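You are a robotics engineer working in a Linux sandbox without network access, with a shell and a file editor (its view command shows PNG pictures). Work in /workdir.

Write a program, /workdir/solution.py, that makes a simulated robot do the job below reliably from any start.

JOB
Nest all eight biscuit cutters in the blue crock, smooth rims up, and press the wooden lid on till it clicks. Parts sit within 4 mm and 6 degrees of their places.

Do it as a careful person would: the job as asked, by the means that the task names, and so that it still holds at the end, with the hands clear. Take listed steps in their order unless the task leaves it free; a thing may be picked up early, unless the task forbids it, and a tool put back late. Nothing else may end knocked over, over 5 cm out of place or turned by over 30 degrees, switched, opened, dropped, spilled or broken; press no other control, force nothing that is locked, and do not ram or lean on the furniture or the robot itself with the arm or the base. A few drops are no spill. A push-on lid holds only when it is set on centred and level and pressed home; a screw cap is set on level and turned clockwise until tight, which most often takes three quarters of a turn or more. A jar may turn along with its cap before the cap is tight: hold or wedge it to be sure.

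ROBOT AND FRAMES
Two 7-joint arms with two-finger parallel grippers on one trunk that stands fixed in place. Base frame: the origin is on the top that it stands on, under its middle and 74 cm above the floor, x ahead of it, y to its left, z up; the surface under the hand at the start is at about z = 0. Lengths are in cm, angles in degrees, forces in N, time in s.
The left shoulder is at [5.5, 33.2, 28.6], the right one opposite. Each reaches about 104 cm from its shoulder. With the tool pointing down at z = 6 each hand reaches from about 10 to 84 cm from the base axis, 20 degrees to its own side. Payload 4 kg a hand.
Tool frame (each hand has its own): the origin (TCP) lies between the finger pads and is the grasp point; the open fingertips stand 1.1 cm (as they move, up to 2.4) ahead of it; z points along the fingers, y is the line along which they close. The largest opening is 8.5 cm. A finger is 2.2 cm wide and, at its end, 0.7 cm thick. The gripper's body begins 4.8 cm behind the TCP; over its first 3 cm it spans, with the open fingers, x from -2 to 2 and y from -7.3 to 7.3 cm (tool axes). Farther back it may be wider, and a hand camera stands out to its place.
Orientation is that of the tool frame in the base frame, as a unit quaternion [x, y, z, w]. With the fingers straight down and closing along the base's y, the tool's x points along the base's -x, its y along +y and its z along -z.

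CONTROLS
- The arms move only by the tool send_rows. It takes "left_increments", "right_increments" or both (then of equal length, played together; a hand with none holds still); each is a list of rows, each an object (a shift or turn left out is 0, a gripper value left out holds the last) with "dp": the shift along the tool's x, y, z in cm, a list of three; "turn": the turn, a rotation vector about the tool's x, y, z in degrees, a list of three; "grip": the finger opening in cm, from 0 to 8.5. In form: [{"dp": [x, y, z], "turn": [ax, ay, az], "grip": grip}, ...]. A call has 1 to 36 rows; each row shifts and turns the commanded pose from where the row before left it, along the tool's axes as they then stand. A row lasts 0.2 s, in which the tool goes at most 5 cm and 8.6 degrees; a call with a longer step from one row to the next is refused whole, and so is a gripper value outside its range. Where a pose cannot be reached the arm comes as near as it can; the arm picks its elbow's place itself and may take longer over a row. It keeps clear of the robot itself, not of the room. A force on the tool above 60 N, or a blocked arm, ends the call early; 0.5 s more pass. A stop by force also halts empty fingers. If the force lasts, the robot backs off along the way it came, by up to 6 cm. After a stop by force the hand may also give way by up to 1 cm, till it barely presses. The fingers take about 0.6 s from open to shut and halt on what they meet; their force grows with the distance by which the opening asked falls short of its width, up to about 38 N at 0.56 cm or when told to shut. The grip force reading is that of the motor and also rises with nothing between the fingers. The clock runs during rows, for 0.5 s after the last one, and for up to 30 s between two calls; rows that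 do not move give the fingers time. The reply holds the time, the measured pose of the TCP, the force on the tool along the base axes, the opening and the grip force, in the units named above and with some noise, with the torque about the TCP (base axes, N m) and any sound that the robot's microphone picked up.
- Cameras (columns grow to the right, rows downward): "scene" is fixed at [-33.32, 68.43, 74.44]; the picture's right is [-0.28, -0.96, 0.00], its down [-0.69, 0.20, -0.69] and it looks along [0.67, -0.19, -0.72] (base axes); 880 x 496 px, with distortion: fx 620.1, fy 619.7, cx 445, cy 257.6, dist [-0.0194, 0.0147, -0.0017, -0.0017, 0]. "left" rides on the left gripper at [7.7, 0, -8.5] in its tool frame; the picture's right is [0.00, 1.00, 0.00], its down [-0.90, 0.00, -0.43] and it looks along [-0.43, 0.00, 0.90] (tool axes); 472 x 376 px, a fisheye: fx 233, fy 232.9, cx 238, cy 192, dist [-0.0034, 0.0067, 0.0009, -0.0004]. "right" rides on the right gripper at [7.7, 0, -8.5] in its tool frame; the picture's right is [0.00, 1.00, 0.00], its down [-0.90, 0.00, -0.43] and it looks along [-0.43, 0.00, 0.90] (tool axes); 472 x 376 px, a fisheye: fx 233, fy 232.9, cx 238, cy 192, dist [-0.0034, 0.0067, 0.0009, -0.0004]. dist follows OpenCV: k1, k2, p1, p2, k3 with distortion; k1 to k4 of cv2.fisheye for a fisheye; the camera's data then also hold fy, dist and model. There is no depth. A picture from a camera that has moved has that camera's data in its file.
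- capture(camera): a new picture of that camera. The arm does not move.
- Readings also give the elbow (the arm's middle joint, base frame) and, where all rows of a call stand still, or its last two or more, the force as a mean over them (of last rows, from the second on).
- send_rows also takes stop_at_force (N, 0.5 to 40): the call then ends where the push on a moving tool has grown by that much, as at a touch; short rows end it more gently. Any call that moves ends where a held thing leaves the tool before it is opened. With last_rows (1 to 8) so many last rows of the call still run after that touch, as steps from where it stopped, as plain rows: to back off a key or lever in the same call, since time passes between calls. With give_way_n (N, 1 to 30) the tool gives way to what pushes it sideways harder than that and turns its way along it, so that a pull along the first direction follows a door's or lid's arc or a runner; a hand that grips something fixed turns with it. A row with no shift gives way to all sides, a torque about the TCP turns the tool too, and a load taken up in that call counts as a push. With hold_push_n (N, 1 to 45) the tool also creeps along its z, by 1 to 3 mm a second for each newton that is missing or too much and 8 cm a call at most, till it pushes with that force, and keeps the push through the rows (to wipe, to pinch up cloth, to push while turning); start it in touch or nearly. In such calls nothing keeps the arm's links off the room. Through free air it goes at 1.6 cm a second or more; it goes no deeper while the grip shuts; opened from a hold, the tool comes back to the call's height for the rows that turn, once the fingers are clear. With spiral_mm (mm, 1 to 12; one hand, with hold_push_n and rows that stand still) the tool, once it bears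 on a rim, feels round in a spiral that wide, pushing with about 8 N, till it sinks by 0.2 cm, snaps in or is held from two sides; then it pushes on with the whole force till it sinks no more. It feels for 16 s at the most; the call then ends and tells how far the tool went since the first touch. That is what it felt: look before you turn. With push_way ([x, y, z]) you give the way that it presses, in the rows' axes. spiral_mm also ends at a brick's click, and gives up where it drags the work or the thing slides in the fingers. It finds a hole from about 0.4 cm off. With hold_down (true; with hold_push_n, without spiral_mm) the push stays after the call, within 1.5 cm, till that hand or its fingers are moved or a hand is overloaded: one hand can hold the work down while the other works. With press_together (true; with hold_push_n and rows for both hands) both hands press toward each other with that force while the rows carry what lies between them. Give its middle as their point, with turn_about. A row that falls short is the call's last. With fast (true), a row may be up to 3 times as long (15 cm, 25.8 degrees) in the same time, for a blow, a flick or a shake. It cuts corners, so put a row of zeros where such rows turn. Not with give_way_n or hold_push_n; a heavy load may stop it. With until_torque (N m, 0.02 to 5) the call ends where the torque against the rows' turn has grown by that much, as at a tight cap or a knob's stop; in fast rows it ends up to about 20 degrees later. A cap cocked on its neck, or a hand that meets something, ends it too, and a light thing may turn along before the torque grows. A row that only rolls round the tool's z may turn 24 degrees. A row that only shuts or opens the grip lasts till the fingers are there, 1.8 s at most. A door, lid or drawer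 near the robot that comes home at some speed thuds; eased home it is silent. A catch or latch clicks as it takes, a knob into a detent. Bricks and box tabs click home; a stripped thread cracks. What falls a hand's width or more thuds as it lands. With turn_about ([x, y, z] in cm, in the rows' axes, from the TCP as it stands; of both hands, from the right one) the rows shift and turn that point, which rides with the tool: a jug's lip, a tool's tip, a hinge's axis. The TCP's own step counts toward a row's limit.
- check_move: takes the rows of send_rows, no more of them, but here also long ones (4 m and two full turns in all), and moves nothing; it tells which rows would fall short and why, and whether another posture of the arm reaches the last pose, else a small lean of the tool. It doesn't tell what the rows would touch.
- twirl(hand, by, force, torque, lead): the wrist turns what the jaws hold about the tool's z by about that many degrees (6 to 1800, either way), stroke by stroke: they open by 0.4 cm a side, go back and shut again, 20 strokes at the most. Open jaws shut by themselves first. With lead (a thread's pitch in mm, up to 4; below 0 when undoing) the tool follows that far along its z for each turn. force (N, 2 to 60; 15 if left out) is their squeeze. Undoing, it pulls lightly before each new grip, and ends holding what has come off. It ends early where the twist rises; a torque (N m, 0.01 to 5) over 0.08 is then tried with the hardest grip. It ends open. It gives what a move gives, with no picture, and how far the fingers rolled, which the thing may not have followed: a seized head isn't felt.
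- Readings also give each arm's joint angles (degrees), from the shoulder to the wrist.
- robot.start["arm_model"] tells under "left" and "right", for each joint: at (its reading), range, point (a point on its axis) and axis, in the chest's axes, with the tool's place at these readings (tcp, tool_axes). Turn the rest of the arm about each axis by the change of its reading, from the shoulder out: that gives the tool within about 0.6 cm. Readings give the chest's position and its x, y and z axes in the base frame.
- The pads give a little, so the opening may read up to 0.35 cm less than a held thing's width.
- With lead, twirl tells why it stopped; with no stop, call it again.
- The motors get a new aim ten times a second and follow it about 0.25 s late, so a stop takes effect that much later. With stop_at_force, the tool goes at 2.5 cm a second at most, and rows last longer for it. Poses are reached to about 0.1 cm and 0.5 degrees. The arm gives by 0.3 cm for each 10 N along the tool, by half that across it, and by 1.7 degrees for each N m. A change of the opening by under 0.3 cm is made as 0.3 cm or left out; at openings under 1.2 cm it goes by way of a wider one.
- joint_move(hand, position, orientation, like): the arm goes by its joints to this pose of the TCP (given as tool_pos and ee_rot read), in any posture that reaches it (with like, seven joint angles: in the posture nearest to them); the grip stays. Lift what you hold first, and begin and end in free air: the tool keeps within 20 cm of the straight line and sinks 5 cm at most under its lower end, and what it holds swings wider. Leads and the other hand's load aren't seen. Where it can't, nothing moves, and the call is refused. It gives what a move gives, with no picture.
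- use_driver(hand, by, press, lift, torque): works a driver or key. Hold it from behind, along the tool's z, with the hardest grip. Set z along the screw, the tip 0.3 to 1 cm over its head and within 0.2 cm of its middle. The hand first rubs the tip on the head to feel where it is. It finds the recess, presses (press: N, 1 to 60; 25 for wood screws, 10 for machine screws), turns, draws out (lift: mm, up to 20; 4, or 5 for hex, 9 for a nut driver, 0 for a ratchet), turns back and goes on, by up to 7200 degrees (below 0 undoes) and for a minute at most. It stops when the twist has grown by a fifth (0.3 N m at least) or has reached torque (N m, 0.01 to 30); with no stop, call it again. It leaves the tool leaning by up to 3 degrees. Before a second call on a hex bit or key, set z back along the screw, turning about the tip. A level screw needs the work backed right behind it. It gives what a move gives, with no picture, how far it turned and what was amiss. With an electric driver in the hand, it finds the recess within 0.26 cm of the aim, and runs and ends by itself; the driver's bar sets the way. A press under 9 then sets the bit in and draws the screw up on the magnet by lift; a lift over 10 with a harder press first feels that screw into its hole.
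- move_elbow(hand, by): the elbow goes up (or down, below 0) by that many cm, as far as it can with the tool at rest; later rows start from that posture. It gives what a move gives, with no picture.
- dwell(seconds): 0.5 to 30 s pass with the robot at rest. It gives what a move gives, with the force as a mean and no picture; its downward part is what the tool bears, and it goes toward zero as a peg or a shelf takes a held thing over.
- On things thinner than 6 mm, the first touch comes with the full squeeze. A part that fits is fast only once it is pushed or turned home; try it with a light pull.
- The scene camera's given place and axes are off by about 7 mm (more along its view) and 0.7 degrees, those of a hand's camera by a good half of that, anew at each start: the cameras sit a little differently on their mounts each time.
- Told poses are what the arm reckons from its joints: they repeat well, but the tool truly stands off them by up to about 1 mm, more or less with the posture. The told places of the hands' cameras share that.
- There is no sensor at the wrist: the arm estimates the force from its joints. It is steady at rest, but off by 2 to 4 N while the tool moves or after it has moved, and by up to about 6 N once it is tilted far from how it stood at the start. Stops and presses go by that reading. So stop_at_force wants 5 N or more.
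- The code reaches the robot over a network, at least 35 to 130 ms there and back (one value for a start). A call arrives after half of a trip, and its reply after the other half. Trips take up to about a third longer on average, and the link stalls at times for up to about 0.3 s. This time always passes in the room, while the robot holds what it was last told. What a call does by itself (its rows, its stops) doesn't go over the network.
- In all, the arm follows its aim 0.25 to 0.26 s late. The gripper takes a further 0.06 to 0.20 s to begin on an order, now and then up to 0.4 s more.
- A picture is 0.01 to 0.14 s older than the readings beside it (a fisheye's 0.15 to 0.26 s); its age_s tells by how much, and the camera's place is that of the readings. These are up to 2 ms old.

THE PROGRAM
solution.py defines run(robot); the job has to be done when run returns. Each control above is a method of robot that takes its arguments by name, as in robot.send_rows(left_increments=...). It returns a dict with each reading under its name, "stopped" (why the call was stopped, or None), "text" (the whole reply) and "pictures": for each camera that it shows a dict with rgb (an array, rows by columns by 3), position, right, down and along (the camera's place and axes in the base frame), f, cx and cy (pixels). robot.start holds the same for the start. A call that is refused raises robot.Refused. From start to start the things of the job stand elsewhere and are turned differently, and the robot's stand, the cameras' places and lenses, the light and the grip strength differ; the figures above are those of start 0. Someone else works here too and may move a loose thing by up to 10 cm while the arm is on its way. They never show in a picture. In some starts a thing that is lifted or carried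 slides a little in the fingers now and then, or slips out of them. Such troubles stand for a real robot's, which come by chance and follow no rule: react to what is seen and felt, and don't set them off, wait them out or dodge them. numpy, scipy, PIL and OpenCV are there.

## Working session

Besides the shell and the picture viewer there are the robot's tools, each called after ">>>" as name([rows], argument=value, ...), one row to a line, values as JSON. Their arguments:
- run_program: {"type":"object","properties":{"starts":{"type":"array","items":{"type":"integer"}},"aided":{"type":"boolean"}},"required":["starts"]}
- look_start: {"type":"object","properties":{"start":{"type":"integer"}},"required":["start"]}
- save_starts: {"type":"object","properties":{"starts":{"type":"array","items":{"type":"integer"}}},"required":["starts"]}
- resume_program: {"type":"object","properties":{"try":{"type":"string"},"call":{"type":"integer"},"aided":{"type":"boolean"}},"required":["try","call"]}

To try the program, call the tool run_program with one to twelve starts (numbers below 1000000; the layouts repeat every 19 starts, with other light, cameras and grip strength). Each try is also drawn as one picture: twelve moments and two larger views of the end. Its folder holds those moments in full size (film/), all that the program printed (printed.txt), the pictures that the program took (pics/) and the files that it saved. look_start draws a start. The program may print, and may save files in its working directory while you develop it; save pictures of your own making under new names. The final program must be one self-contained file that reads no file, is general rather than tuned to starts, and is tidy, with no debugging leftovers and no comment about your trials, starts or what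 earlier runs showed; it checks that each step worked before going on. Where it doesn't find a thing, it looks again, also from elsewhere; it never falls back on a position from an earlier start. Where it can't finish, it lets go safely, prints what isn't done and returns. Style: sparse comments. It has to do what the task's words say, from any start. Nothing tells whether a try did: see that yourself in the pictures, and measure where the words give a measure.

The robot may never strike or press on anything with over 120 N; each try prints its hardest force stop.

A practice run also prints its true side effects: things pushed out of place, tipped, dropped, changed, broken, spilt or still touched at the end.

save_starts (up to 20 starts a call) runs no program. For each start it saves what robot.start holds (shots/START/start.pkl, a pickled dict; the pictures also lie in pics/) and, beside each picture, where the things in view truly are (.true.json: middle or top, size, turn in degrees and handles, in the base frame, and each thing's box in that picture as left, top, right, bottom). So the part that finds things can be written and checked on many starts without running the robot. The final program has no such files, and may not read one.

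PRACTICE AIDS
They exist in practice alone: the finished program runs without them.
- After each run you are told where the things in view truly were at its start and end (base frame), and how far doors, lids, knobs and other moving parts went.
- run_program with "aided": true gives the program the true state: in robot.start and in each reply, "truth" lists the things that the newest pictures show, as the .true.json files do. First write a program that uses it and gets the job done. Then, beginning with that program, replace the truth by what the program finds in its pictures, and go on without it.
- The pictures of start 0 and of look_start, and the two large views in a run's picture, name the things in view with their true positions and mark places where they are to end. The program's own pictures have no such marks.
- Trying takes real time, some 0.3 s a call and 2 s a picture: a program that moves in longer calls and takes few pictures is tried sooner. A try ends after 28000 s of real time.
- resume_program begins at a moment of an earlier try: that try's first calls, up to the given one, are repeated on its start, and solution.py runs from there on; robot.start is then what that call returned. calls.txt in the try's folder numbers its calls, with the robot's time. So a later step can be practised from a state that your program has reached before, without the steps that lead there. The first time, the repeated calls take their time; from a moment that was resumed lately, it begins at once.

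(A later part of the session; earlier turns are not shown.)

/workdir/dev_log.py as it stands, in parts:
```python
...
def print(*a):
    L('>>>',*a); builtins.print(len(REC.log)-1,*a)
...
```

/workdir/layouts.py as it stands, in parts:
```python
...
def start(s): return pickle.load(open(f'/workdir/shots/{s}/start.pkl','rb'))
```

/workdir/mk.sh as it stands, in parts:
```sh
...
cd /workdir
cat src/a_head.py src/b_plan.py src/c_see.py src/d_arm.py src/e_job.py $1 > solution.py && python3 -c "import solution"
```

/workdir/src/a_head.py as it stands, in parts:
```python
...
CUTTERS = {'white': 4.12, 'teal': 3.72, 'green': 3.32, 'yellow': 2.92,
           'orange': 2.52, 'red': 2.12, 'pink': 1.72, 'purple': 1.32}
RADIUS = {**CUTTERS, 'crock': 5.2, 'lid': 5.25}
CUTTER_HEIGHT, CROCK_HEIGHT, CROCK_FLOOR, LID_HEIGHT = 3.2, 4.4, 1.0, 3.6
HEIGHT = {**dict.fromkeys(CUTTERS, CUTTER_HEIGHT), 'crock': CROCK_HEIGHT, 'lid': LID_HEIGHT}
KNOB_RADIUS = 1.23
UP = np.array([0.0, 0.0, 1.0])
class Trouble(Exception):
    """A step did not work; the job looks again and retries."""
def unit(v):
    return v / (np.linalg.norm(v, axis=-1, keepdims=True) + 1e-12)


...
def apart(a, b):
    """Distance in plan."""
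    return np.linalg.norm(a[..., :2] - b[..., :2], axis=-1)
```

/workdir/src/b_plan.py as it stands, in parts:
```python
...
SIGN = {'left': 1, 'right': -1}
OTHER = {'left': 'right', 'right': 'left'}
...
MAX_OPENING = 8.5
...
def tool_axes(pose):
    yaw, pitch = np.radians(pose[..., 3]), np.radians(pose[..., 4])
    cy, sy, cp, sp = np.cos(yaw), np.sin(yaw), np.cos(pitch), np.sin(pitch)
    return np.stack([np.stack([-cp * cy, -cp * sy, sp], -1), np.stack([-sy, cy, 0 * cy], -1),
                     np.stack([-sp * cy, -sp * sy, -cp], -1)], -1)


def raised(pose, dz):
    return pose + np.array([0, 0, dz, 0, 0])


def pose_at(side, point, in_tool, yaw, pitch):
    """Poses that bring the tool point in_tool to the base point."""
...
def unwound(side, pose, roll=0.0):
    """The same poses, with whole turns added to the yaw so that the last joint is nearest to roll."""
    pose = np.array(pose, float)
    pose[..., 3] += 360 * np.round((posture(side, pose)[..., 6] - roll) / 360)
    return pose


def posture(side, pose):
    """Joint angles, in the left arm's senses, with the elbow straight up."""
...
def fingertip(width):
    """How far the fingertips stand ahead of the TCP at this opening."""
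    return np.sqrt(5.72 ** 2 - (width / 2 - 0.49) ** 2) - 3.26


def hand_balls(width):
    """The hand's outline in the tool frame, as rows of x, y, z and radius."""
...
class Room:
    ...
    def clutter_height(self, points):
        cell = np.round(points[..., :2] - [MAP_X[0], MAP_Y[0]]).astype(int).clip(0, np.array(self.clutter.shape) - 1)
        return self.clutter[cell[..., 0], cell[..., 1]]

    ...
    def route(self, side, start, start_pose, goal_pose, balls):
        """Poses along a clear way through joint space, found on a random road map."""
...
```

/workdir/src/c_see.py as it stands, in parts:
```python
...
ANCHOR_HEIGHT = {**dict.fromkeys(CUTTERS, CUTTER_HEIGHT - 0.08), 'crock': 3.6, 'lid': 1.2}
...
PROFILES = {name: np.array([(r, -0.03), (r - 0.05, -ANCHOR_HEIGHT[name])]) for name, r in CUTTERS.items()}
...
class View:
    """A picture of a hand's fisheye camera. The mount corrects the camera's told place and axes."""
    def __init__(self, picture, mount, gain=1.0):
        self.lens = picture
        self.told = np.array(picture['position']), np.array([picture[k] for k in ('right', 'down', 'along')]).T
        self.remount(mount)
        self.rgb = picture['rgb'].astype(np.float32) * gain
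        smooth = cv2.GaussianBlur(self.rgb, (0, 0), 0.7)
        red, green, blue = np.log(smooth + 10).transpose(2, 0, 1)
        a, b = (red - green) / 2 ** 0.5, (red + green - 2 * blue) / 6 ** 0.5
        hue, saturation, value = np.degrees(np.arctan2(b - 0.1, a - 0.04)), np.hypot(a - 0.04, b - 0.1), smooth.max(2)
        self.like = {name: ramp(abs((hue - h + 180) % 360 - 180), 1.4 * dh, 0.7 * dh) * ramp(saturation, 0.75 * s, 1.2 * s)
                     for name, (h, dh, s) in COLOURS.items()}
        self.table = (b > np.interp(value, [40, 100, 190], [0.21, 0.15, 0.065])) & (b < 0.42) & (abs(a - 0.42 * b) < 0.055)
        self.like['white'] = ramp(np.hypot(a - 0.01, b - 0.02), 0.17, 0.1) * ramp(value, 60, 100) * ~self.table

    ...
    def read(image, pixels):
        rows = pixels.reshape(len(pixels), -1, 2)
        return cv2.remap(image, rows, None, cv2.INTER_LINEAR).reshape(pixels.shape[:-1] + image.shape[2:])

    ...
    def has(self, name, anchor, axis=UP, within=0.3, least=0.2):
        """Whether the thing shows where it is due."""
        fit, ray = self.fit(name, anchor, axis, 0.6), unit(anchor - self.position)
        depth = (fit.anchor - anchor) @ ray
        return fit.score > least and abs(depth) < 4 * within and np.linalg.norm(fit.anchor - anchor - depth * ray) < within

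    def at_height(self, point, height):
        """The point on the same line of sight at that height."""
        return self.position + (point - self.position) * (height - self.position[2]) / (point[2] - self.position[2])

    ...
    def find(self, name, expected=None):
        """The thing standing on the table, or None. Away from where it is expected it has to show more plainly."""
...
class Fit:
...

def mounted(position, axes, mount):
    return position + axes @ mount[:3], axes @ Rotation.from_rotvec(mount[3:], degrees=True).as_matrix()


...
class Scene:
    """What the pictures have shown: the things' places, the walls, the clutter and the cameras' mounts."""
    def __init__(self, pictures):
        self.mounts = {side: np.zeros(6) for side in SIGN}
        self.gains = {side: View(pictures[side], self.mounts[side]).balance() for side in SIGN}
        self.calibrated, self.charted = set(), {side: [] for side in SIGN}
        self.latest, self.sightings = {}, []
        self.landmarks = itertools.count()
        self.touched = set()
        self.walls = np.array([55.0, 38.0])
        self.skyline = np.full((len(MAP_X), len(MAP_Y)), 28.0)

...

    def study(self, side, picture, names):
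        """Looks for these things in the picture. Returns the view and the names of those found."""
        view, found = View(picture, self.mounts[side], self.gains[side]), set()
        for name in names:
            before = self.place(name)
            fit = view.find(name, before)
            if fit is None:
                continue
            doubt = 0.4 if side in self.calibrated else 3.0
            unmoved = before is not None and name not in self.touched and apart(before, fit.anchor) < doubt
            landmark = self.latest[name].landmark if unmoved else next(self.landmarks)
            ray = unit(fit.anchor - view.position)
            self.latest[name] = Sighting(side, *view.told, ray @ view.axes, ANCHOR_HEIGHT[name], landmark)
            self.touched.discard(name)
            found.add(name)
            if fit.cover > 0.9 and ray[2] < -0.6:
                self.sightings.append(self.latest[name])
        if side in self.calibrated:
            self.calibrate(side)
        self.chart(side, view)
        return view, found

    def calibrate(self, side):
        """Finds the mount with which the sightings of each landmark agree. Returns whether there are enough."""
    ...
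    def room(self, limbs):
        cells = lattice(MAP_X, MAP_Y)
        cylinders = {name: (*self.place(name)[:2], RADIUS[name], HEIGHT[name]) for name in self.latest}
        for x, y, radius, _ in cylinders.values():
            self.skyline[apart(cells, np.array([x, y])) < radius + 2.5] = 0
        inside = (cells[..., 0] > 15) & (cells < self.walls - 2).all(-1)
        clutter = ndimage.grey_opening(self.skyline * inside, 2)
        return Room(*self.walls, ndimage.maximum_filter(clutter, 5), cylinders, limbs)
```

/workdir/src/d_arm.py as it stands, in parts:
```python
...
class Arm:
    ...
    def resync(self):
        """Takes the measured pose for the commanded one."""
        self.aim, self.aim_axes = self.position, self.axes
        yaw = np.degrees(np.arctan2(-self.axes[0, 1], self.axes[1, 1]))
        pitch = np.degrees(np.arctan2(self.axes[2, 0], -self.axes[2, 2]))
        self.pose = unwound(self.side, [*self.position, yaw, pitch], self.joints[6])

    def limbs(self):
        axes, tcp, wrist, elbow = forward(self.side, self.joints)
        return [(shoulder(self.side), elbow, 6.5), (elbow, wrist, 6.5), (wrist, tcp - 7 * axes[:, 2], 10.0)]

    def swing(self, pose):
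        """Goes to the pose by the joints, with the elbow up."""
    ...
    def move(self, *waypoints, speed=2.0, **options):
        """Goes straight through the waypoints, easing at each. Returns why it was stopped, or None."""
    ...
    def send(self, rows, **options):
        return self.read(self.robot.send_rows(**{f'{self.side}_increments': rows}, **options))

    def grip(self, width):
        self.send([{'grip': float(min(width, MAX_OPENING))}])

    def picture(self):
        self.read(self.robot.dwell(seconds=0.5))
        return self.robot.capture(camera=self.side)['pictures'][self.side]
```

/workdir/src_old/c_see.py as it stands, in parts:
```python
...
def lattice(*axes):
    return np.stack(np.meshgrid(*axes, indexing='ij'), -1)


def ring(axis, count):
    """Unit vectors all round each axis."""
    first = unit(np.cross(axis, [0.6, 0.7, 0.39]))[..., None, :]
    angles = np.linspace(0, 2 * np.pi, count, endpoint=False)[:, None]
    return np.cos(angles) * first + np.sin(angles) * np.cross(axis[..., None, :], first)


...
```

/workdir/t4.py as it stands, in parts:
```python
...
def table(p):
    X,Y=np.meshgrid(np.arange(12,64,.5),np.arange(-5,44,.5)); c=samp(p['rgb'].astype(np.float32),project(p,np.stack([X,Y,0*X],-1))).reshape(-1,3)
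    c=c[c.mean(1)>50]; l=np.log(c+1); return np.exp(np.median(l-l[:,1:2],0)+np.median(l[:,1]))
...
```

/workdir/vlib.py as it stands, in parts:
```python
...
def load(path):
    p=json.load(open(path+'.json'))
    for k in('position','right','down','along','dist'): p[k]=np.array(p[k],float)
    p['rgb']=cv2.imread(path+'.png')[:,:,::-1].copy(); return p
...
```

```bash
cd /workdir && python3 - <<'E'
import pickle,glob,numpy as np
log=pickle.load(open('runs/008_start32/log.pkl','rb'))
for i,(n,k,r) in enumerate(log):
    for t in r.get('truth',[]):
        if 'purple' in t['name'] and t['tilt']>20: last=(i,n,t)
print(last)
print([k for k in log[5][2]], [ (n,[k for k in r]) for n,k,r in log if n.startswith('capture')][0])
E
grep -h -A4 " close/move" runs/00[789]*/dev.txt | grep -E "close/move|close  " | cut -c1-200 | head -60; cat vlib.py | head -40
```

```text
259  358.0 l close/move                   [35.11 54.18  7.86] ph -0 [-35  28   1 121  -1  31  -1] w 2.44 F [1.6, -0.3, 1.5] | lid [ 0.07 -0.09  0.  ] t0  stopped in row 7 (left hand): the force on the
260  359.6 l close                        [35.1  54.23  7.75] ph -0 [-36  28   1 121  -1  31   0] w 2.44 F [-2.3, -1.7, 19.9] | lid [ 0.04 -0.05 -0.01] t0 snap  
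301  440.4 r close/move                   [35.64 21.64  7.86] ph 0 [60 54 -2 63  2 63 27] w 2.49 F [0.1, -1.0, 0.9] | lid [ 0.15 -0.05  0.03] t0  stopped in row 8 (right hand): the force on the tool c
302  442.1 r close                        [35.62 21.71  7.62] ph 0 [60 54 -2 63  2 62 27] w 2.49 F [-3.9, -6.3, 17.7] | lid [ 0.06 -0.04 -0.11] t0 snap  
307  434.4 l close/move                   [33.66 41.63  7.76] ph -0 [-19  23  -2 133   2  24  60] w 2.49 F [1.0, -0.2, 0.4] | lid [ 0.04 -0.03 -0.07] t0  stopped in row 7 (left hand): the force on the
308  435.9 l close                        [33.69 41.6   7.62] ph 0 [-19  23  -2 134   2  23  61] w 2.49 F [-1.5, -2.7, 18.0] | lid [-0.01 -0.02 -0.11] t0 snap  
259  343.4 l close/move                   [37.67 39.51  7.87] ph 0 [-14  25  -2 127   1  28  33] w 2.44 F [0.8, 1.0, 5.5] | lid [-0.04  0.06  0.02] t0  stopped in row 7 (left hand): the force on the t
260  344.9 l close                        [37.71 39.51  7.75] ph 0 [-13  25  -2 128   1  27  33] w 2.44 F [-1.8, 0.6, 17.5] | lid [-0.08  0.08 -0.  ] t0 snap  
260  371.1 r close/move                   [20.66 35.66  8.45] ph -0 [78 68  0 30  0 82 20] w 2.45 F [-0.3, 0.5, 0.2] | lid [-0.77  0.04 -0.05] t0  stopped in row 6 (right hand): the force on the tool 
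261  372.6 r close                        [20.81 35.83  8.12] ph 1 [77 68  0 31  0 80 20] w 2.48 F [-0.2, -3.1, 18.0] | lid [-0.76  0.01 -0.09] t6   
262  374.2 r close                        [20.74 35.96  8.07] ph 1 [78 68  0 31  0 80 20] w 2.45 F [-1.5, -6.7, 29.7] | lid [-0.79 -0.03 -0.04] t6   
263  375.9 r close                        [20.55 36.36  7.42] ph 1 [78 69  0 30  0 79 20] w 2.45 F [-4.0, 0.7, 29.4] | lid [-0.81  0.04 -0.3 ] t0 snap  
264  372.2 l close/move                   [10.04 64.42  7.85] ph 0 [-83  25   0 128   0  27  76] w 2.48 F [0.8, 0.9, 0.9] | lid [0.01 0.01 0.01] t0  stopped in row 7 (left hand): the force on the tool
265  373.7 l close                        [10.08 64.38  7.52] ph 0 [-83  25   0 129   0  26  76] w 2.48 F [0.2, -2.3, 18.6] | lid [-0.03 -0.03 -0.22] t0 snap  
259  355.7 r close/move                   [35.17 13.28  7.86] ph 0 [57 45 -2 82  1 52 61] w 2.48 F [-0.5, -1.0, 3.4] | lid [0.11 0.01 0.01] t0  stopped in row 7 (right hand): the force on the tool cha
260  357.3 r close                        [35.16 13.29  7.75] ph -0 [57 46 -2 82  2 52 61] w 2.48 F [-3.7, -6.3, 18.9] | lid [ 0.1   0.01 -0.  ] t0 snap  
261  350.8 r close/move                   [36.24 12.93  7.84] ph 0 [56 46 -1 82  1 52 56] w 2.48 F [-0.8, -1.8, 1.5] | lid [ 0.03 -0.01  0.01] t0  stopped in row 8 (right hand): the force on the tool 
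262  352.5 r close                        [36.25 12.98  7.7 ] ph 0 [56 46 -1 82  1 52 56] w 2.48 F [-4.4, -6.3, 18.8] | lid [-0.01 -0.04 -0.03] t0 snap  
279  385.9 r close/move                   [39.14 21.03  7.85] ph 0 [57 56 -2 59  2 65 91] w 2.48 F [0.0, 0.5, 3.0] | lid [ 0.01 -0.05  0.03] t0  stopped in row 8 (right hand): the force on the tool ch
280  387.4 r close                        [39.14 21.04  7.59] ph 0 [57 56 -2 60  2 64 90] w 2.48 F [-2.6, -4.2, 17.4] | lid [ 0.1  -0.12 -0.13] t0 snap  
260  373.2 r close/move                   [30.29 16.55  7.82] ph 0 [63 46 -2 81  2 53 55] w 2.5 F [-1.4, 0.8, -0.3] | lid [ 0.1  -0.05  0.01] t0  stopped in row 8 (right hand): the force on the tool c
261  374.8 r close                        [30.24 16.59  7.64] ph 0 [63 46 -2 82  2 52 55] w 2.5 F [-4.5, -6.5, 19.6] | lid [ 0.03 -0.03 -0.07] t0 snap  
261  354.2 r close/move                   [35.49 12.92  7.82] ph -0 [56 45 -1 83  1 52 10] w 2.5 F [-0.5, 1.9, 1.3] | lid [0.   0.02 0.02] t0  stopped in row 8 (right hand): the force on the tool chan
262  355.8 r close                        [35.5  12.91  7.61] ph 0 [56 45 -1 83  1 51 10] w 2.5 F [-3.8, -3.8, 18.1] | lid [-0.    0.01 -0.09] t0 snap  
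259  358.7 r close/move                   [36.16 13.65  7.88] ph 0 [56 46 -1 80  1 53 17] w 2.44 F [0.1, 0.0, 2.0] | lid [ 0.1  -0.07  0.02] t0  stopped in row 8 (right hand): the force on the tool ch
260  360.3 r close                        [36.18 13.64  7.75] ph 0 [56 46 -2 81  1 53 17] w 2.44 F [-2.1, -2.8, 18.5] | lid [ 0.12  0.   -0.01] t0 snap  
263  369.7 r close/move                   [42.11 14.44  7.85] ph 0 [52 51 -2 70  1 59 29] w 2.48 F [1.4, -0.9, 0.4] | lid [ 0.05 -0.02 -0.  ] t0  stopped in row 8 (right hand): the force on the tool c
264  371.3 r close                        [42.09 14.44  7.66] ph 0 [52 51 -2 70  2 58 29] w 2.48 F [-3.1, -6.6, 17.6] | lid [ 0.04 -0.01 -0.09] t0 snap  
275  392.3 r close/move                   [33.83 18.27  7.86] ph 0 [61 49 -1 74  1 57 58] w 2.49 F [-2.6, 0.5, 1.5] | lid [ 0.04 -0.02 -0.  ] t0  stopped in row 8 (right hand): the force on the tool c
276  393.9 r close                        [33.82 18.26  7.73] ph 0 [61 49 -1 74  1 56 58] w 2.49 F [-5.6, -6.9, 19.7] | lid [ 0.04 -0.01 -0.03] t0 snap  
259  363.9 r close/move                   [33.64 16.8   7.88] ph -0 [61 48  0 77  0 55 22] w 2.49 F [-0.1, -0.5, -0.1] | lid [ 0.   -0.03  0.01] t0  stopped in row 8 (right hand): the force on the too
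260  365.5 r close                        [33.66 16.88  7.47] ph 0 [61 48  0 77  0 54 22] w 2.49 F [-3.2, -5.0, 15.7] | lid [-0.09 -0.05 -0.3 ] t0 snap  
262  344.8 r close/move                   [39.56 14.92  7.87] ph 0 [53 50 -3 73  2 57 78] w 2.44 F [-0.7, -1.9, 1.0] | lid [-0.03  0.09  0.04] t0  stopped in row 8 (right hand): the force on the tool 
263  346.4 r close                        [39.56 14.96  7.75] ph 0 [53 50 -3 73  3 57 78] w 2.44 F [-4.3, -7.0, 19.9] | lid [-0.05  0.05  0.02] t0 snap  
import numpy as np, cv2, json, pickle
def load(path):
    p=json.load(open(path+'.json'))
    for k in('position','right','down','along','dist'): p[k]=np.array(p[k],float)
    p['rgb']=cv2.imread(path+'.png')[:,:,::-1].copy(); return p
def project(p,P):
    R=np.array([p['right'],p['down'],p['along']]); q=(np.asarray(P,float)-p['position'])@R.T
    x,y,z=q[...,0],q[...,1],q[...,2]; k=p['dist']
    if p['model']=='fisheye':
        r=np.hypot(x,y)+1e-12; t=np.arctan2(r,z); t2=t*t
        s=t*(1+t2*(k[0]+t2*(k[1]+t2*(k[2]+t2*k[3]))))/r; u,v=x*s,y*s
    else:
        x,y=x/z,y/z; r2=x*x+y*y; s=1+r2*(k[0]+r2*(k[1]+r2*k[4]))
        u=x*s+2*k[2]*x*y+k[3]*(r2+2*x*x); v=y*s+k[2]*(r2+2*y*y)+2*k[3]*x*y
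    return np.stack([p['f']*u+p['cx'],p['fy']*v+p['cy']],-1)
def rect(p,c,z,half,res):
    g=np.arange(-half,half,res); X,Y=np.meshgrid(g,g,indexing='ij')
    uv=project(p,np.stack([X+c[0],Y+c[1],X*0+z],-1)).astype(np.float32)
    return cv2.remap(p['rgb'],uv[...,0],uv[...,1],cv2.INTER_CUBIC)
def grid(ims,n):
    ims=list(ims)
    while len(ims)%n: ims.append(ims[0]*0)
    return np.vstack([np.hstack(ims[i:i+n]) for i in range(0,len(ims),n)])
def save(name,im): cv2.imwrite(name,np.ascontiguousarray(im[:,:,::-1]))Traceback (most recent call last):
  File "<stdin>", line 6, in <module>
NameError: name 'last' is not defined. Did you mean: 'list'?
```

```bash
cd /workdir && python3 - <<'E'
import pickle,glob,numpy as np
log=pickle.load(open('runs/008_start32/log.pkl','rb'))
print(log[5][2]['truth'][1:3])
print([k for k in log[5][2]], [ (n,[k for k in r]) for n,k,r in log if n.startswith('capture')][0])
for n,k,r in log:
    if r.get('stopped') and 'left the' in r['stopped']: print(n,r['text'][:900])
print(log[-6][2]['text'])
E
cat runs/010_start32/printed.txt | head -40
```

```text
[{'name': 'white biscuit cutter', 'centre': [52.4, 39.1, 1.6], 'size': [8.3, 8.3, 3.2], 'yaw': 38.0, 'tilt': 0, 'foot_top_z': [0.0, 3.2]}, {'name': 'teal biscuit cutter', 'centre': [42.8, 56.2, 1.6], 'size': [7.5, 7.5, 3.2], 'yaw': 107.0, 'tilt': 0, 'foot_top_z': [0.0, 3.2]}]
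['stopped', 'text', 'clock', 'left_tool_pos', 'left_ee_rot', 'left_wrist_force', 'left_moment', 'left_width', 'left_grip_force', 'left_joint angles', 'left_elbow', 'right_tool_pos', 'right_ee_rot', 'right_wrist_force', 'right_moment', 'right_width', 'right_grip_force', 'right_joint angles', 'right_elbow', 'chest position', 'chest axes', 'truth', 'pictures', 'mount', 'gain', 'hold', 'nested'] ('capture:pick/use/survey/look_over/look', ['stopped', 'text', 'taken', 'truth', 'pictures', 'mount', 'gain', 'hold', 'nested'])
send_rows:pick/move clock: 267.4
left_tool_pos: [19.05, 40.21, 7.1]
left_ee_rot: [0.869, 0.36, -0.315, 0.13]
left_wrist_force: [-1.9, 1.1, 0.1]
left_moment: [-0.17, -0.26, 0.05]
left_width: 0.84
left_grip_force: 2.7
left_joint angles: [-37.6, 39.0, 0.9, 126.4, -5.7, 54.5, -1.5]
left_elbow: [26.71, 49.58, 61.3]
right_tool_pos: [30.0, -24.98, 38.02]
right_ee_rot: [0.985, 0.174, 0.0, 0.001]
right_wrist_force: [1.0, 0.0, 0.6]
right_moment: [-0.02, 0.13, 0.15]
right_width: 3.0
right_grip_force: 0.0
right_joint angles: [19.2, -8.3, 0.7, 100.6, 0.2, 87.7, 1.6]
right_elbow: [0.41, -35.51, 70.2]
left joints allow a turn about the tool's z of: [280.0, -260.0]
chest position: [-0.02, 0.0, 28.58]
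chest axes: [[1.0, 0.0, 0.0], [0.0, 1.0, 0.0], [0.0, 0.0, 1.0]]
stopped in row 4 (left hand): the held thing left the tool; the commanded pose is now the measured one
clock: 432.4
left_tool_pos: [33.59, 41.67, 8.88]
left_ee_rot: [0.924, -0.383, 0.0, 0.0]
left_wrist_force: [0.7, 1.5, -1.2]
left_moment: [-0.18, 0.3, -0.01]
left_width: 2.49
left_grip_force: 37.0
left_joint angles: [-19.3, 20.7, -2.0, 132.7, 1.6, 26.5, 61.0]
left_elbow: [19.8, 38.39, 67.91]
right_tool_pos: [30.0, -24.99, 38.02]
right_ee_rot: [0.985, 0.174, 0.0, 0.001]
right_wrist_force: [1.2, -0.2, 0.3]
right_moment: [0.02, 0.16, 0.15]
right_width: 3.0
right_grip_force: 0.0
right_joint angles: [19.1, -8.4, 0.7, 100.6, 0.2, 87.7, 1.6]
right_elbow: [0.41, -35.51, 70.2]
left joints allow a turn about the tool's z of: [190.0, -320.0]
chest position: [-0.02, 0.0, 28.58]
chest axes: [[1.0, 0.0, 0.0], [0.0, 1.0, 0.0], [0.0, 0.0, 1.0]]
3 SLIP purple swing 4.7s from [18.9 22.6  9.7] at [27.7 16.6 10.1] lies [24.8 18.9  1.6] tilt 0 stopped (right hand): the held thing left the tool
29 SLIP purple swing 5.3s from [27.6 20.8  9.7] at [23.4 11.9 10.4] lies [13.2 11.7  1.3] tilt 90 stopped (right hand): the held thing left the tool
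carries 29
```

```bash
cd /workdir && cp -r src src_v1 && python3 - <<'E'
import re
p='src/c_see.py'; s=open(p).read()
s=s.replace("""        self.lens = picture
""","""        self.lens, self.found = picture, set()
""")
s=s.replace("""        self.latest, self.sightings = {}, []
""","""        self.latest, self.sightings = {}, []
        self.fallen, self.lost = {}, {}
""")
s=s.replace('''    def study(self, side, picture, names):
        """Looks for these things in the picture. Returns the view and the names of those found."""
        view, found = View(picture, self.mounts[side], self.gains[side]), set()
        for name in names:
            before = self.place(name)
            fit = view.find(name, before)
''','''    def knows(self, name):
        return name in self.latest or name in self.fallen

    def lose(self, name, near):
        """Forgets where the thing is, but for a point to begin the search at."""
        self.lost[name] = np.array([*near[:2], ANCHOR_HEIGHT[name]])
        self.latest.pop(name, None)
        self.fallen.pop(name, None)

    def study(self, side, picture, names):
        """Looks in the picture for these things standing on the table."""
        view = View(picture, self.mounts[side], self.gains[side])
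        for name in names:
            before = self.place(name)
            fit = view.find(name, self.lost.get(name) if before is None else before)
''')
s=s.replace("            found.add(name)\n","            view.found.add(name)\n").replace("        return view, found\n","        return view\n")
s=s.replace("""        inside = (cells[..., 0] > 15)""","""        cylinders.update({name: envelope(name, fit) for name, fit in self.fallen.items()})
        inside = (cells[..., 0] > 15)""")
s=s.replace('''def mounted(position, axes, mount):''','''def middle_of(name, anchor, axis):
    return anchor + (HEIGHT[name] / 2 - ANCHOR_HEIGHT[name]) * axis


def envelope(name, fit):
    """The upright cylinder round a thing: x, y, radius and top."""
    x, y, z = middle_of(name, fit.anchor, fit.axis)
    lean, half = np.hypot(*fit.axis[:2]), HEIGHT[name] / 2
    return x, y, np.hypot(RADIUS[name], half * lean), z + RADIUS[name] * lean + half * abs(fit.axis[2])


def mounted(position, axes, mount):''')
open(p,'w').write(s)
E
cat > src/e_job.py <<'E'


# ---------------------------------------------------------------- the job

YAWS, PITCHES = lattice(np.arange(0, 360, 7.5), np.arange(-50, 51, 10.0)).reshape(-1, 2).T
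LEVEL_YAWS = np.unique(YAWS)
PARKED = {'left': [40, 33, 66, 180, 33], 'right': [30, -25, 38, 200, 0]}
SURVEY = [((-6, 7), 17, 120), ((7, 3), 22, 0), ((-2, -8), 17, -120), ((4, 8), 15, -50), ((0, 0), 24, 60)]
# points in the tool frame
CAMERA, IN_VIEW, IN_FULL_VIEW = np.array([(7.7, 0, -8.5), (7, 0, 5.5), (2, 0, 10)])
SEATED_LID = 3.6
STEEPEST_PITCH = 55
GIRTH = {**{name: 2 * r for name, r in CUTTERS.items()}, 'lid': 2 * KNOB_RADIUS}


@dataclass
class Hold:
    """A thing in the fingers."""
    name: str
    anchor: np.ndarray  # in the tool frame
    pitch: float  # of the tool when the thing is upright
    direct: bool = False  # whether it can go straight into the crock
    seen: np.ndarray = None  # the anchor as the hand's camera sees it

    @property
    def axis(self):
        return tool_axes(np.array([0, 0, 0, 0, self.pitch]))[2]

    @property
    def foot(self):
        return self.anchor - ANCHOR_HEIGHT[self.name] * self.axis

    def balls(self):
        corners = [self.anchor + r * ring(self.axis, 12) + z * self.axis for r, z in PROFILES[self.name][:2]]
        return np.vstack([hand_balls(GIRTH[self.name]), np.pad(np.vstack(corners), ((0, 0), (0, 1)))])


def open_hand(name, spare):
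    return hand_balls(min(GIRTH[name] + spare, MAX_OPENING))


def planned_anchor(name, pitch):
    """Where the anchor lies in the tool frame when the fingertips take the top of the thing."""
    sin, cos = np.sin(np.radians(pitch)), np.cos(np.radians(pitch))
    depth = (1.4 if name in CUTTERS else 1.9) - 0.9 * abs(sin)
    below_top = HEIGHT[name] - ANCHOR_HEIGHT[name]
    return np.stack([-below_top * sin, 0 * sin, fingertip(GIRTH[name]) - depth / cos + below_top * cos], -1)


def viewpoint(side, point, poses):
    """Poses beside these from which the camera sees the point past the fingers."""
    looks = pose_at(side, point, IN_VIEW, poses[..., 3], poses[..., 4])
    looks[..., 2] = np.maximum(looks[..., 2], poses[..., 2] + 3.5)
    return looks


def approach(side, point, poses):
    """The stages of the way down to these poses."""
    return [viewpoint(side, point, poses), raised(poses, 3.5), raised(poses, 1.5), poses]


def nest_poses(side, name, centre, anchor, yaw, pitch):
    """Poses that hold the lid on the crock, or a cutter as deep in it as the fingertips allow."""
    poses = pose_at(side, np.array([*centre[:2], SEATED_LID + ANCHOR_HEIGHT['lid']]), anchor, yaw, pitch)
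    if name in CUTTERS:
        lean = np.radians(poses[..., 4])
        poses[..., 2] = CROCK_HEIGHT + 0.25 + fingertip(GIRTH[name]) * np.cos(lean) + 1.1 * abs(np.sin(lean))
    return poses


def righting_grasp(side, name, fit, room):
    """The best grasp of a thing that lies anyhow: its cost, its pose and the pitch that stands the thing up."""
    yaws = YAWS + np.degrees(np.arctan2(fit.axis[1], fit.axis[0]))
    axis = fit.axis @ tool_axes(np.stack([0 * yaws] * 3 + [yaws, PITCHES], -1))
    upright = np.degrees(np.arctan2(axis[:, 0], -axis[:, 2]))
    points = middle_of(name, fit.anchor, fit.axis) - np.outer(0.6 * np.clip(1.5 * axis[:, 2], -1, 1), fit.axis)
    past_axis = np.interp(abs(axis[:, 2]), [0.3, 0.55], [0.9, 0.3])
    poses = pose_at(side, points, np.outer(fingertip(GIRTH[name]) - past_axis, UP), yaws, PITCHES)
    to_side = np.where(abs(abs(upright) - 90) < STEEPEST_PITCH, 300 + abs(abs(upright) - 90), np.inf)
    cost = np.where(abs(upright) < STEEPEST_PITCH, abs(upright), np.inf if name == 'lid' else to_side)
    cost += np.where(abs(axis[:, 1]) < 0.1, 200 * abs(axis[:, 1]) + abs(PITCHES), np.inf)
    able = np.isfinite(cost)
    if able.any():
        stages = [raised(poses[able], dz) for dz in (headroom(name, fit), 1.5, 0)]
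        cost[able] += room.strain(side, stages, open_hand(name, 1.6), [name])
    best = cost.argmin()
    return cost[best], poses[best], upright[best]


def headroom(name, fit):
    """How far the hand has to rise from a grasp of the thing to be clear of it."""
    return envelope(name, fit)[3] - middle_of(name, fit.anchor, fit.axis)[2] + 3


class Job:
    def __init__(self, robot):
        self.robot = robot
        self.arms = {side: Arm(robot, side) for side in SIGN}
        self.arm, self.hold = None, None
        self.nested, self.closed = [], False
        self.dropped = set()
        self.scene_camera = np.array(robot.start['pictures']['scene']['position'])
        self.scene = Scene(robot.start['pictures'])
        for side in SIGN:
            self.scene.study(side, robot.start['pictures'][side], RADIUS)

    @property
    def due(self):
        return next((name for name in CUTTERS if name not in self.nested), 'lid')

    # ------------------------------------------------------------ getting about

    def room(self, alone=False):
        camera = [(self.scene_camera, self.scene_camera, 5.0)]
        return self.scene.room({side: camera + ([] if alone else arm.limbs()) for side, arm in self.arms.items()})

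    def balls(self, arm):
        return self.hold.balls() if self.hold and arm is self.arm else hand_balls(arm.width)

    def check(self, stopped=None):
        if self.hold and abs(self.arm.width - GIRTH[self.hold.name]) > 0.6:
            name, self.hold = self.hold.name, None
            self.dropped.add(name)
            self.scene.lose(name, self.arm.position)
            raise Trouble(f'{name} slipped out of the fingers')
        if stopped:
            raise Trouble(stopped)

    def travel(self, goal, arm=None):
        arm = arm or self.arm
        for pose in self.room().route(arm.side, arm.joints, arm.pose, goal, self.balls(arm)):
            self.check(arm.swing(pose))

    def feel_down(self, goal, speed=0.4, force=6):
        """Lowers the hand gently to the pose. Returns whether it met something on the way."""
        stopped = self.arm.move(goal, speed=speed, stop_at_force=force)
        self.check()
        return bool(stopped)

    def use(self, side):
        """Gives the table to this arm, with the other one out of its way."""
        if self.arm is self.arms[side]:
            return
        other = self.arms[OTHER[side]]
        other.grip(3.0)
        self.travel(unwound(other.side, PARKED[other.side]), other)
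        self.arm = self.arms[side]
        if side not in self.scene.calibrated:
            self.survey()

    # ------------------------------------------------------------ looking

    def look(self):
        """Takes a picture, and notes what stands on the table and whether the cutter that is due is in its place."""
        not_standing = {*self.nested, *self.dropped, self.hold and self.hold.name}
        view = self.scene.study(self.arm.side, self.arm.picture(), [name for name in RADIUS if name not in not_standing])
        self.check()
        name = self.due
        if name in CUTTERS and name not in self.scene.latest and not (self.hold and self.hold.name == name):
            if self.in_nest(view, name):
                self.scene.fallen.pop(name, None)
                self.dropped.discard(name)
                self.nested.append(name)
        return view

    def look_over(self, point, height, roll=None, within=40):
        """Takes a picture with the camera as nearly over the point as the arm can bring it, if it can."""
        arm = self.arm
        rolls = np.arange(-135, 136, 45) if roll is None else [roll]
        dx, dy, dz, rolls = lattice(np.arange(-30, 31, 5), np.arange(-30, 31, 5), [0, 6], rolls).reshape(-1, 4).T
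        poses = np.stack([point[0] + dx, point[1] + dy, height + dz, 0 * dx, 0 * dx], 1)
        poses[:, 3] = posture(arm.side, poses)[:, 6] - rolls
        off = apart(poses[:, :3] + 5 * tool_axes(poses)[..., 0], point)
        cost = np.where(off < within, 4 * off + 4 * dz + 0.05 * abs(rolls - arm.joints[6]), np.inf)
        cost += self.room().strain(arm.side, [poses], self.balls(arm))
        if not np.isfinite(cost.min()):
            return None
        self.travel(poses[cost.argmin()])
        return self.look()

    def survey(self):
        """Looks the table over from several sides, which also shows how the camera sits on the hand."""
        side = self.arm.side
        self.arm.grip(MAX_OPENING)
        middle = np.mean([self.scene.place(name)[:2] for name in self.scene.latest] or [self.scene.walls - 30], 0)
        turn = 1 if self.arm.joints[6] > 0 else -1
        for count, (shift, height, roll) in enumerate(SURVEY):
            self.look_over(middle + shift, height, roll * turn)
            if count >= 2 and self.scene.calibrate(side):
                return

    def search(self, name):
        """Looks for a thing where it was last, then all over the table, if need be with the other arm."""
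        def known():
            return self.scene.knows(name) or name in self.nested

        hints = [point for point in (self.scene.lost.get(name), self.scene.place('crock')) if point is not None]
        first = self.arm.side if self.arm else 'left' if self.scene.walls[1] > 60 else 'right'
        for side in [first] if self.hold else [first, OTHER[first]]:
            self.use(side)
            if not self.hold:
                self.arm.grip(MAX_OPENING)
            far, left = self.scene.walls
            spots = lattice(np.linspace(15, far - 16, 3), np.linspace(left - 54, left - 12, 3)).reshape(-1, 2)
            examined = []
            for spot in hints + list(spots[np.argsort(apart(spots, self.arm.position))]):
                view = None if known() else self.look_over(spot, 20, within=18)
                for patch in view.patches(name, self.scene.walls) if view and name != 'crock' else []:
                    if not known() and all(apart(patch, other) > 4 for other in examined):
                        examined.append(patch)
                        self.examine(name, patch)
            if known():
                return
        raise Trouble(f'{name} is not to be seen')

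    def look_round(self, point):
        """Pictures of the point from three sides."""
        arm, views = self.arm, []
        room = self.room()
        room.cylinders['unknown'] = (*point[:2], 7.0, 8.0)
        poses = pose_at(arm.side, point, IN_FULL_VIEW, YAWS, PITCHES)
        poses = np.vstack([poses, raised(poses, 3)])
        eyes = unit(poses[:, :3] + tool_axes(poses) @ CAMERA - point)
        strain = room.strain(arm.side, [poses], self.balls(arm)) + 100 * abs(eyes[:, 2] - 0.87) + poses[:, 2]
        for _ in range(3):
            cost = strain + 0.05 * abs(poses[:, 3] - arm.pose[3])
            if np.isfinite(cost.min()):
                self.travel(poses[cost.argmin()])
                views.append(self.look())
                strain = strain + 300 * np.maximum(eyes @ eyes[cost.argmin()] - 0.75, 0)
        return views

    def examine(self, name, patch):
        """Makes out how the thing lies, if this patch of colour is the thing."""
        views = self.look_round(patch)
        fit = None if not views or name in self.nested or self.scene.knows(name) else locate(name, views, patch)
        if fit is None:
            return
        self.scene.lose(name, fit.anchor)
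        if fit.axis[2] > 0.99 and abs(fit.anchor[2] - ANCHOR_HEIGHT[name]) < 0.5:
            self.dropped.discard(name)
            if name in self.look().found:
                return
        self.dropped.add(name)
        self.scene.fallen[name] = fit

    def in_nest(self, view, name):
        """Where the view shows the cutter's smooth rim down in the crock, or None."""
        level = CROCK_FLOOR + ANCHOR_HEIGHT[name]
        if 'crock' not in view.found or np.linalg.norm(self.scene.place('crock') - view.position) > 27:
            return None
        fit = view.fit(name, np.array([*self.scene.place('crock')[:2], level]), spread=0.6, nested=True)
        if fit.score < 0.3 or fit.cover < 0.55 or abs(fit.anchor[2] - level) > 1.0:
            return None
        return Fit(view.at_height(fit.anchor, level), UP, fit.score, fit.cover)

    def follow_slide(self, view):
        """Corrects the hold if the view shows that the thing has slid in the fingers. Returns whether it has."""
        arm, hold = self.arm, self.hold
        before = view.position + view.axes @ hold.seen
        fit = view.fit(hold.name, before, arm.axes @ hold.axis, 1.2)
        if fit.score < 0.2:
            raise Trouble(f'{hold.name} sits askew in the fingers')
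        shift, ray = (fit.anchor - before) @ arm.axes * [1, 0, 1], unit(before - view.position) @ arm.axes
        # Depth shows poorly in a small rim, and worse in one that faces away from the camera.
        depth_doubt = (0.1 + 0.45 / RADIUS[hold.name]) * (2 if hold.pitch < -5 else 1)
        if abs(shift @ ray) < depth_doubt and np.linalg.norm(np.cross(shift, ray)) < 0.13:
            return False
        hold.anchor, hold.seen = hold.anchor + shift, (fit.anchor - view.position) @ view.axes
        if depth_doubt > 0.5 or np.linalg.norm(hold.anchor - planned_anchor(hold.name, hold.pitch)) > 0.6:
            raise Trouble(f'{hold.name} has slid too far in the fingers')
        return True

    # ------------------------------------------------------------ planning

    def grasps(self, side, name, place, room):
        poses = pose_at(side, place, planned_anchor(name, PITCHES), YAWS, PITCHES)
        return poses, room.strain(side, approach(side, place, poses), open_hand(name, 1.3), [name])

    def nestings(self, side, name, anchor, yaws, pitches, room):
        crock = self.scene.place('crock')
        poses = nest_poses(side, name, crock, anchor, yaws, pitches)
        return poses, room.strain(side, approach(side, crock, poses), open_hand(name, 0.8), [name, 'crock'])

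    def onward_cost(self, side, name, room):
        """For each stance of a grasp, the cost of taking the thing straight into the crock."""
        poses, strain = self.nestings(side, name, planned_anchor(name, PITCHES), YAWS, PITCHES, room)
        strain = strain + 1000 * (abs(PITCHES + 5) > 36) + abs(PITCHES) * (0.3 if name in CUTTERS else 2)
        return np.where(PITCHES[:, None] == PITCHES, strain + 0.05 * abs(poses[:, None, 3] - poses[:, 3]), np.inf).min(1)

    def change_cost(self, side):
        if self.arm is self.arms[side] or not self.arm and side == 'right':
            return 0
        return 40 if side in self.scene.calibrated else 70

    def choose_arm(self, name, options):
        """Takes the cheapest of the arms' options. Returns it, or None if the arms first had to change over."""
        side = min(options, key=lambda side: options[side][0] + self.change_cost(side))
        if not np.isfinite(options[side][0]):
            self.scene.lose(name, self.scene.fallen[name].anchor if name in self.scene.fallen else self.scene.place(name))
            raise Trouble(f'neither hand can get at {name}')
        if self.arm is self.arms[side]:
            return options[side]
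        self.use(side)
        return None

    def standing_grasp(self, side, name, room):
        """The best grasp of a standing thing: its cost, its pose and whether it leads straight into the crock."""
        poses, cost = self.grasps(side, name, self.scene.place(name), room)
        onward = self.onward_cost(side, name, room)
        cost = cost + abs(PITCHES) + np.minimum(onward, 200)
        if self.arm is self.arms[side]:
            cost += 0.05 * abs(poses[:, 3] - self.arm.pose[3])
        best = cost.argmin()
        return cost[best], poses[best], onward[best] < 200

    def free_spots(self, room):
        """Places on the table with room for the held thing, the handiest first."""
        spots = lattice(np.arange(15, room.far_wall - 10, 3), np.arange(-15, room.left_wall - 8, 3), [0]).reshape(-1, 3)
        gaps = np.min([apart(spots, np.array(c)) - c[2] for c in room.cylinders.values()], 0) - RADIUS[self.hold.name]
        spots = spots[(gaps > 2.5) & (room.clutter_height(spots[:, None] + 6 * ring(UP, 8)).max(1) == 0)]
        return spots[np.argsort(apart(spots, self.scene.place('crock')) + 0.3 * apart(spots, self.arm.position))]

    def resting_pose(self):
        """Where to stand the held thing, or else lay it on its side, so that the next grasp gets it further."""
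        arm, hold, name = self.arm, self.hold, self.hold.name
        room, free_room, options = self.room(), self.room(alone=True), []
        onward = {side: self.onward_cost(side, name, free_room) for side in SIGN}
        upright = abs(hold.pitch) < STEEPEST_PITCH

        def next_cost(side, pose):
            fit = Fit(pose[:3] + tool_axes(pose) @ hold.anchor, tool_axes(pose) @ hold.axis, 1, 1)
            if upright:
                return (self.grasps(side, name, fit.anchor, free_room)[1] + abs(PITCHES) + onward[side]).min()
            return righting_grasp(side, name, fit, free_room)[0]

        pitch = hold.pitch if upright else hold.pitch - 90 * np.sign(hold.pitch)
        height = HEIGHT[name] / 2 if upright else RADIUS[name]
        for spot in self.free_spots(room):
            poses = pose_at(arm.side, spot + height * UP, middle_of(name, hold.anchor, hold.axis), LEVEL_YAWS, pitch)
            cost = room.strain(arm.side, [poses, raised(poses, 5.5)], open_hand(name, 0.8)) + 0.05 * abs(poses[:, 3] - arm.pose[3])
            able = np.flatnonzero(np.isfinite(cost))
            if len(able):
                for i in [cost.argmin()] if upright else able[::3]:
                    again = min(next_cost(side, poses[i]) + self.change_cost(side) for side in SIGN)
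                    options.append((cost[i] + min(again, 1000) + 2 * len(options) * upright, poses[i]))
                if min(option[0] for option in options) < (40 if upright else 250) or len(options) > (25 if upright else 150):
                    break
        if not options:
            raise Trouble(f'no free spot for {name}')
        return min(options, key=lambda option: option[0])[1]

    # ------------------------------------------------------------ handling

    def pick(self, name):
        """Takes up a standing thing, unless a look from near by shows that the plan no longer holds."""
        room = self.room(alone=True)
        choice = self.choose_arm(name, {side: self.standing_grasp(side, name, room) for side in SIGN})
        if choice is None:
            return
        arm, before, (_, grasp, direct) = self.arm, self.scene.place(name), choice
        arm.grip(GIRTH[name] + 1.3)
        self.travel(viewpoint(arm.side, before, grasp))
        if name not in self.look().found:
            self.scene.lose(name, before)
            return
        place = self.scene.place(name)
        grasp = pose_at(arm.side, place, planned_anchor(name, grasp[4]), *grasp[3:])
        strain = self.room().strain(arm.side, approach(arm.side, place, grasp[None]), hand_balls(arm.width), [name])
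        if apart(place, before) > 1.0 or not np.isfinite(strain[0]):
            return
        self.scene.touched.add(name)
        self.check(arm.move(raised(grasp, 3.5)))
        if not self.look().has(name, place):
            raise Trouble(f'{name} is no longer under the hand')
        self.scene.lose(name, place)
        self.close_in(name, raised(grasp, HEIGHT[name] - 1.0), grasp)
        hold, view = Hold(name, (place - arm.position) @ arm.axes * [1, 0, 1], grasp[4], direct), None
        view = self.look()
        self.scene.lose(name, place)
        if not view.has(name, place, within=0.45):
            raise Trouble(f'{name} is not held as it should be')
        hold.seen = (view.fit(name, place).anchor - view.position) @ view.axes
        self.lift(hold)

    def pick_fallen(self, name):
        """Takes up a thing that does not stand on the table, to set it down better."""
        room, fit = self.room(alone=True), self.scene.fallen[name]
        choice = self.choose_arm(name, {side: righting_grasp(side, name, fit, room) for side in SIGN})
        if choice is None:
            return
        arm, (_, grasp, upright) = self.arm, choice
        arm.grip(GIRTH[name] + 1.6)
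        self.travel(raised(grasp, headroom(name, fit)))
        self.scene.lose(name, fit.anchor)
        self.close_in(name, raised(grasp, headroom(name, fit) - 0.7), grasp)
        self.lift(Hold(name, (fit.anchor - arm.position) @ arm.axes * [1, 0, 1], upright))

    def close_in(self, name, above, grasp):
        """Lowers the open fingers round the thing, making good what the arm is off on the way, and shuts them."""
        arm = self.arm
        if self.feel_down(above, 0.5, 8) or self.feel_down(grasp + np.pad((arm.aim - arm.position)[:2], (0, 3)), 0.5, 8):
            raise Trouble(f'the fingers met something on the way to {name}')
        arm.grip(0)
        if abs(arm.width - GIRTH[name]) > 0.35:
            raise Trouble(f'the fingers missed {name}')

    def lift(self, hold):
        self.hold = hold
        self.check(self.arm.move(raised(self.arm.pose, 3.0), speed=1.5) or self.arm.move(raised(self.arm.pose, 2.5)))

    def line_up(self):
        """Brings the held thing just over the crock. Returns the pose to lower it to and the pose to look from."""
        arm, hold, before = self.arm, self.hold, self.scene.place('crock')
        poses, strain = self.nestings(arm.side, hold.name, hold.anchor, LEVEL_YAWS, hold.pitch, self.room())
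        cost = strain + 0.05 * abs(poses[:, 3] - arm.pose[3])
        if not np.isfinite(cost.min()):
            raise Trouble(f'no way into the crock with {hold.name}')
        yaw, lookout = poses[cost.argmin(), 3], viewpoint(arm.side, before, poses[cost.argmin()])
        self.travel(lookout)
        view = self.look()
        if 'crock' not in view.found:
            self.scene.lose('crock', before)
        if 'crock' not in view.found or apart(self.scene.place('crock'), before) > 1.0:
            return None
        self.follow_slide(view)
        centre = self.hole(view)

        def foot_at(height):
            return pose_at(arm.side, np.array([*centre[:2], height]), hold.foot, yaw, hold.pitch)

        self.scene.touched.add('crock')
        self.check(arm.move(foot_at(6.5)))
        view = self.look()
        if hold.name in CUTTERS and not view.has('crock', self.scene.place('crock'), within=0.7, least=0.1):
            return None
        self.follow_slide(view)
        self.check(arm.move(foot_at(5.05)))
        miss = np.pad((centre - arm.position - arm.axes @ hold.foot)[:2], (0, 3))
        self.check(arm.move(foot_at(4.7) + miss, speed=0.5))
        return nest_poses(arm.side, hold.name, centre, hold.anchor, yaw, hold.pitch) + miss, lookout

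    def hole(self, view):
        """Where the held thing goes in: by the innermost rim, with a slight pull toward the crock's middle."""
        centre = self.scene.place('crock')
        if self.hold.name == 'lid' or not self.nested:
            return centre
        rim = self.in_nest(view, self.nested[-1])
        if rim is None:
            raise Trouble(f'{self.nested.pop()} is not seen in the crock')
        return rim.anchor + (centre - rim.anchor) * min(0.5, 0.04 / (apart(centre, rim.anchor) + 1e-6))

    def let_go(self):
        name, self.hold = self.hold.name, None
        self.scene.lose(name, self.arm.position)
        self.arm.grip(GIRTH[name] + 0.8)
        self.check(self.arm.move(raised(self.arm.pose, 1.5), raised(self.arm.pose, 3.5), speed=1.0))

    def nest(self, goal, lookout):
        name = self.hold.name
        if self.feel_down(goal) and self.arm.position[2] > goal[2] + 0.3:
            raise Trouble(f'{name} met a rim')
        self.dropped.add(name)
        self.let_go()
        self.check(self.arm.move(lookout))
        self.look()
        if name not in self.nested:
            raise Trouble(f'{name} is not seen in its place')

    def close(self, goal):
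        arm = self.arm
        arm.sounds = ''
        if not self.feel_down(raised(goal, -1.0), 0.3) or arm.position[2] > goal[2] + 0.55:
            raise Trouble('the lid does not sit in the crock')
        anchor = self.hold.anchor
        if self.follow_slide(self.look()) and abs(self.hold.anchor[0] - anchor[0]) > 0.2:
            raise Trouble('the lid has slid off the middle')
        for force in (20, 30, 40):
            if not arm.clicked():
                arm.send([{}] * 5, hold_push_n=force, push_way=(-UP @ arm.axes).tolist())
                arm.resync()
        if not arm.clicked():
            raise Trouble('the lid did not click')
        self.closed = True
        self.let_go()

    def set_down(self):
        goal = self.resting_pose()
        self.travel(raised(goal, 5.5))
        self.check(self.arm.move(raised(goal, 1.5)))
        self.feel_down(raised(goal, -0.9), 0.3)
        self.let_go()

    def back_off(self):
        """Lifts the hand clear after a trouble. What it holds is then to be taken afresh."""
        arm = self.arm
        if self.hold:
            self.hold.direct = False
        if arm and arm.position[2] < 10:
            if not self.hold:
                arm.grip(arm.width + 0.8)
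            arm.move(raised(arm.pose, 11 - arm.position[2]), speed=1.0)

    # ------------------------------------------------------------ the whole

    def step(self):
        name = self.due
        if not self.scene.knows('crock'):
            self.search('crock')
        elif self.hold and self.hold.direct:
            lined_up = self.line_up()
            if lined_up and name in CUTTERS:
                self.nest(*lined_up)
            elif lined_up:
                self.close(lined_up[0])
        elif self.hold:
            self.set_down()
        elif not self.scene.knows(name):
            self.search(name)
        elif name in self.scene.fallen:
            self.pick_fallen(name)
        else:
            self.pick(name)

    def work(self):
        steps = troubles = best = 0
        while not self.closed and steps < 50 and troubles < 10:
            steps += 1
            try:
                self.step()
            except Trouble as trouble:
                print('Trouble:', trouble)
                troubles += 1
                self.back_off()
            if len(self.nested) > best:
                steps, troubles, best = 0, 0, len(self.nested)
        self.finish()

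    def finish(self):
        if self.closed:
            lid = np.array([*self.scene.place('crock')[:2], SEATED_LID + ANCHOR_HEIGHT['lid']])
            view = self.look_over(lid, 14)
            print('DONE', view and view.has('lid', lid))
        else:
            print('NOT DONE')


def run(robot):
    Job(robot).work()
E
python3 - <<'E'
p='/workdir/src/d_arm.py'; s=open(p).read()
s=s.replace('''    def limbs(self):''','''    def clicked(self):
        return 'snap' in self.sounds or 'click' in self.sounds

    def limbs(self):''')
open(p,'w').write(s)
E
grep -h NEST runs/00[89]*/dev.txt | python3 -c "
import sys,re,collections,numpy as np
D=collections.defaultdict(list)
for l in sys.stdin:
    m=re.search(r'NEST (\w+) (\w+) \[(.*?)\] z (\S+) s (\S+) c (\S+)',l); D[m[1]].append([float(m[4]),float(m[5]),float(m[6]),np.hypot(*map(float,m[3].split()))])
for n,v in D.items():
    v=np.array(v); print(n,len(v),v.min(0),v.mean(0).round(2),v.max(0).round(2))
"
```

```text
white 34 [3.96       0.64       0.94       0.02236068] [4.09 0.75 1.   0.09] [4.2  0.82 1.   0.17]
teal 34 [4.         0.55       1.         0.02236068] [4.21 0.61 1.   0.15] [4.46 0.69 1.   0.29]
green 34 [3.91 0.48 0.95 0.02] [4.11 0.58 1.   0.13] [4.28 0.65 1.   0.22]
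yellow 33 [4.03 0.68 1.   0.03] [4.11 0.75 1.   0.14] [4.17 0.8  1.   0.32]
orange 32 [3.57 0.47 0.86 0.01] [3.96 0.64 0.99 0.16] [4.06 0.76 1.   0.34]
red 32 [3.78 0.51 1.   0.04] [4.01 0.58 1.   0.16] [4.39 0.63 1.   0.39]
pink 32 [3.92       0.61       1.         0.02828427] [4.08 0.73 1.   0.16] [4.45 0.78 1.   0.5 ]
purple 16 [3.61       0.53       1.         0.04123106] [3.91 0.63 1.   0.16] [4.24 0.74 1.   0.59]
```

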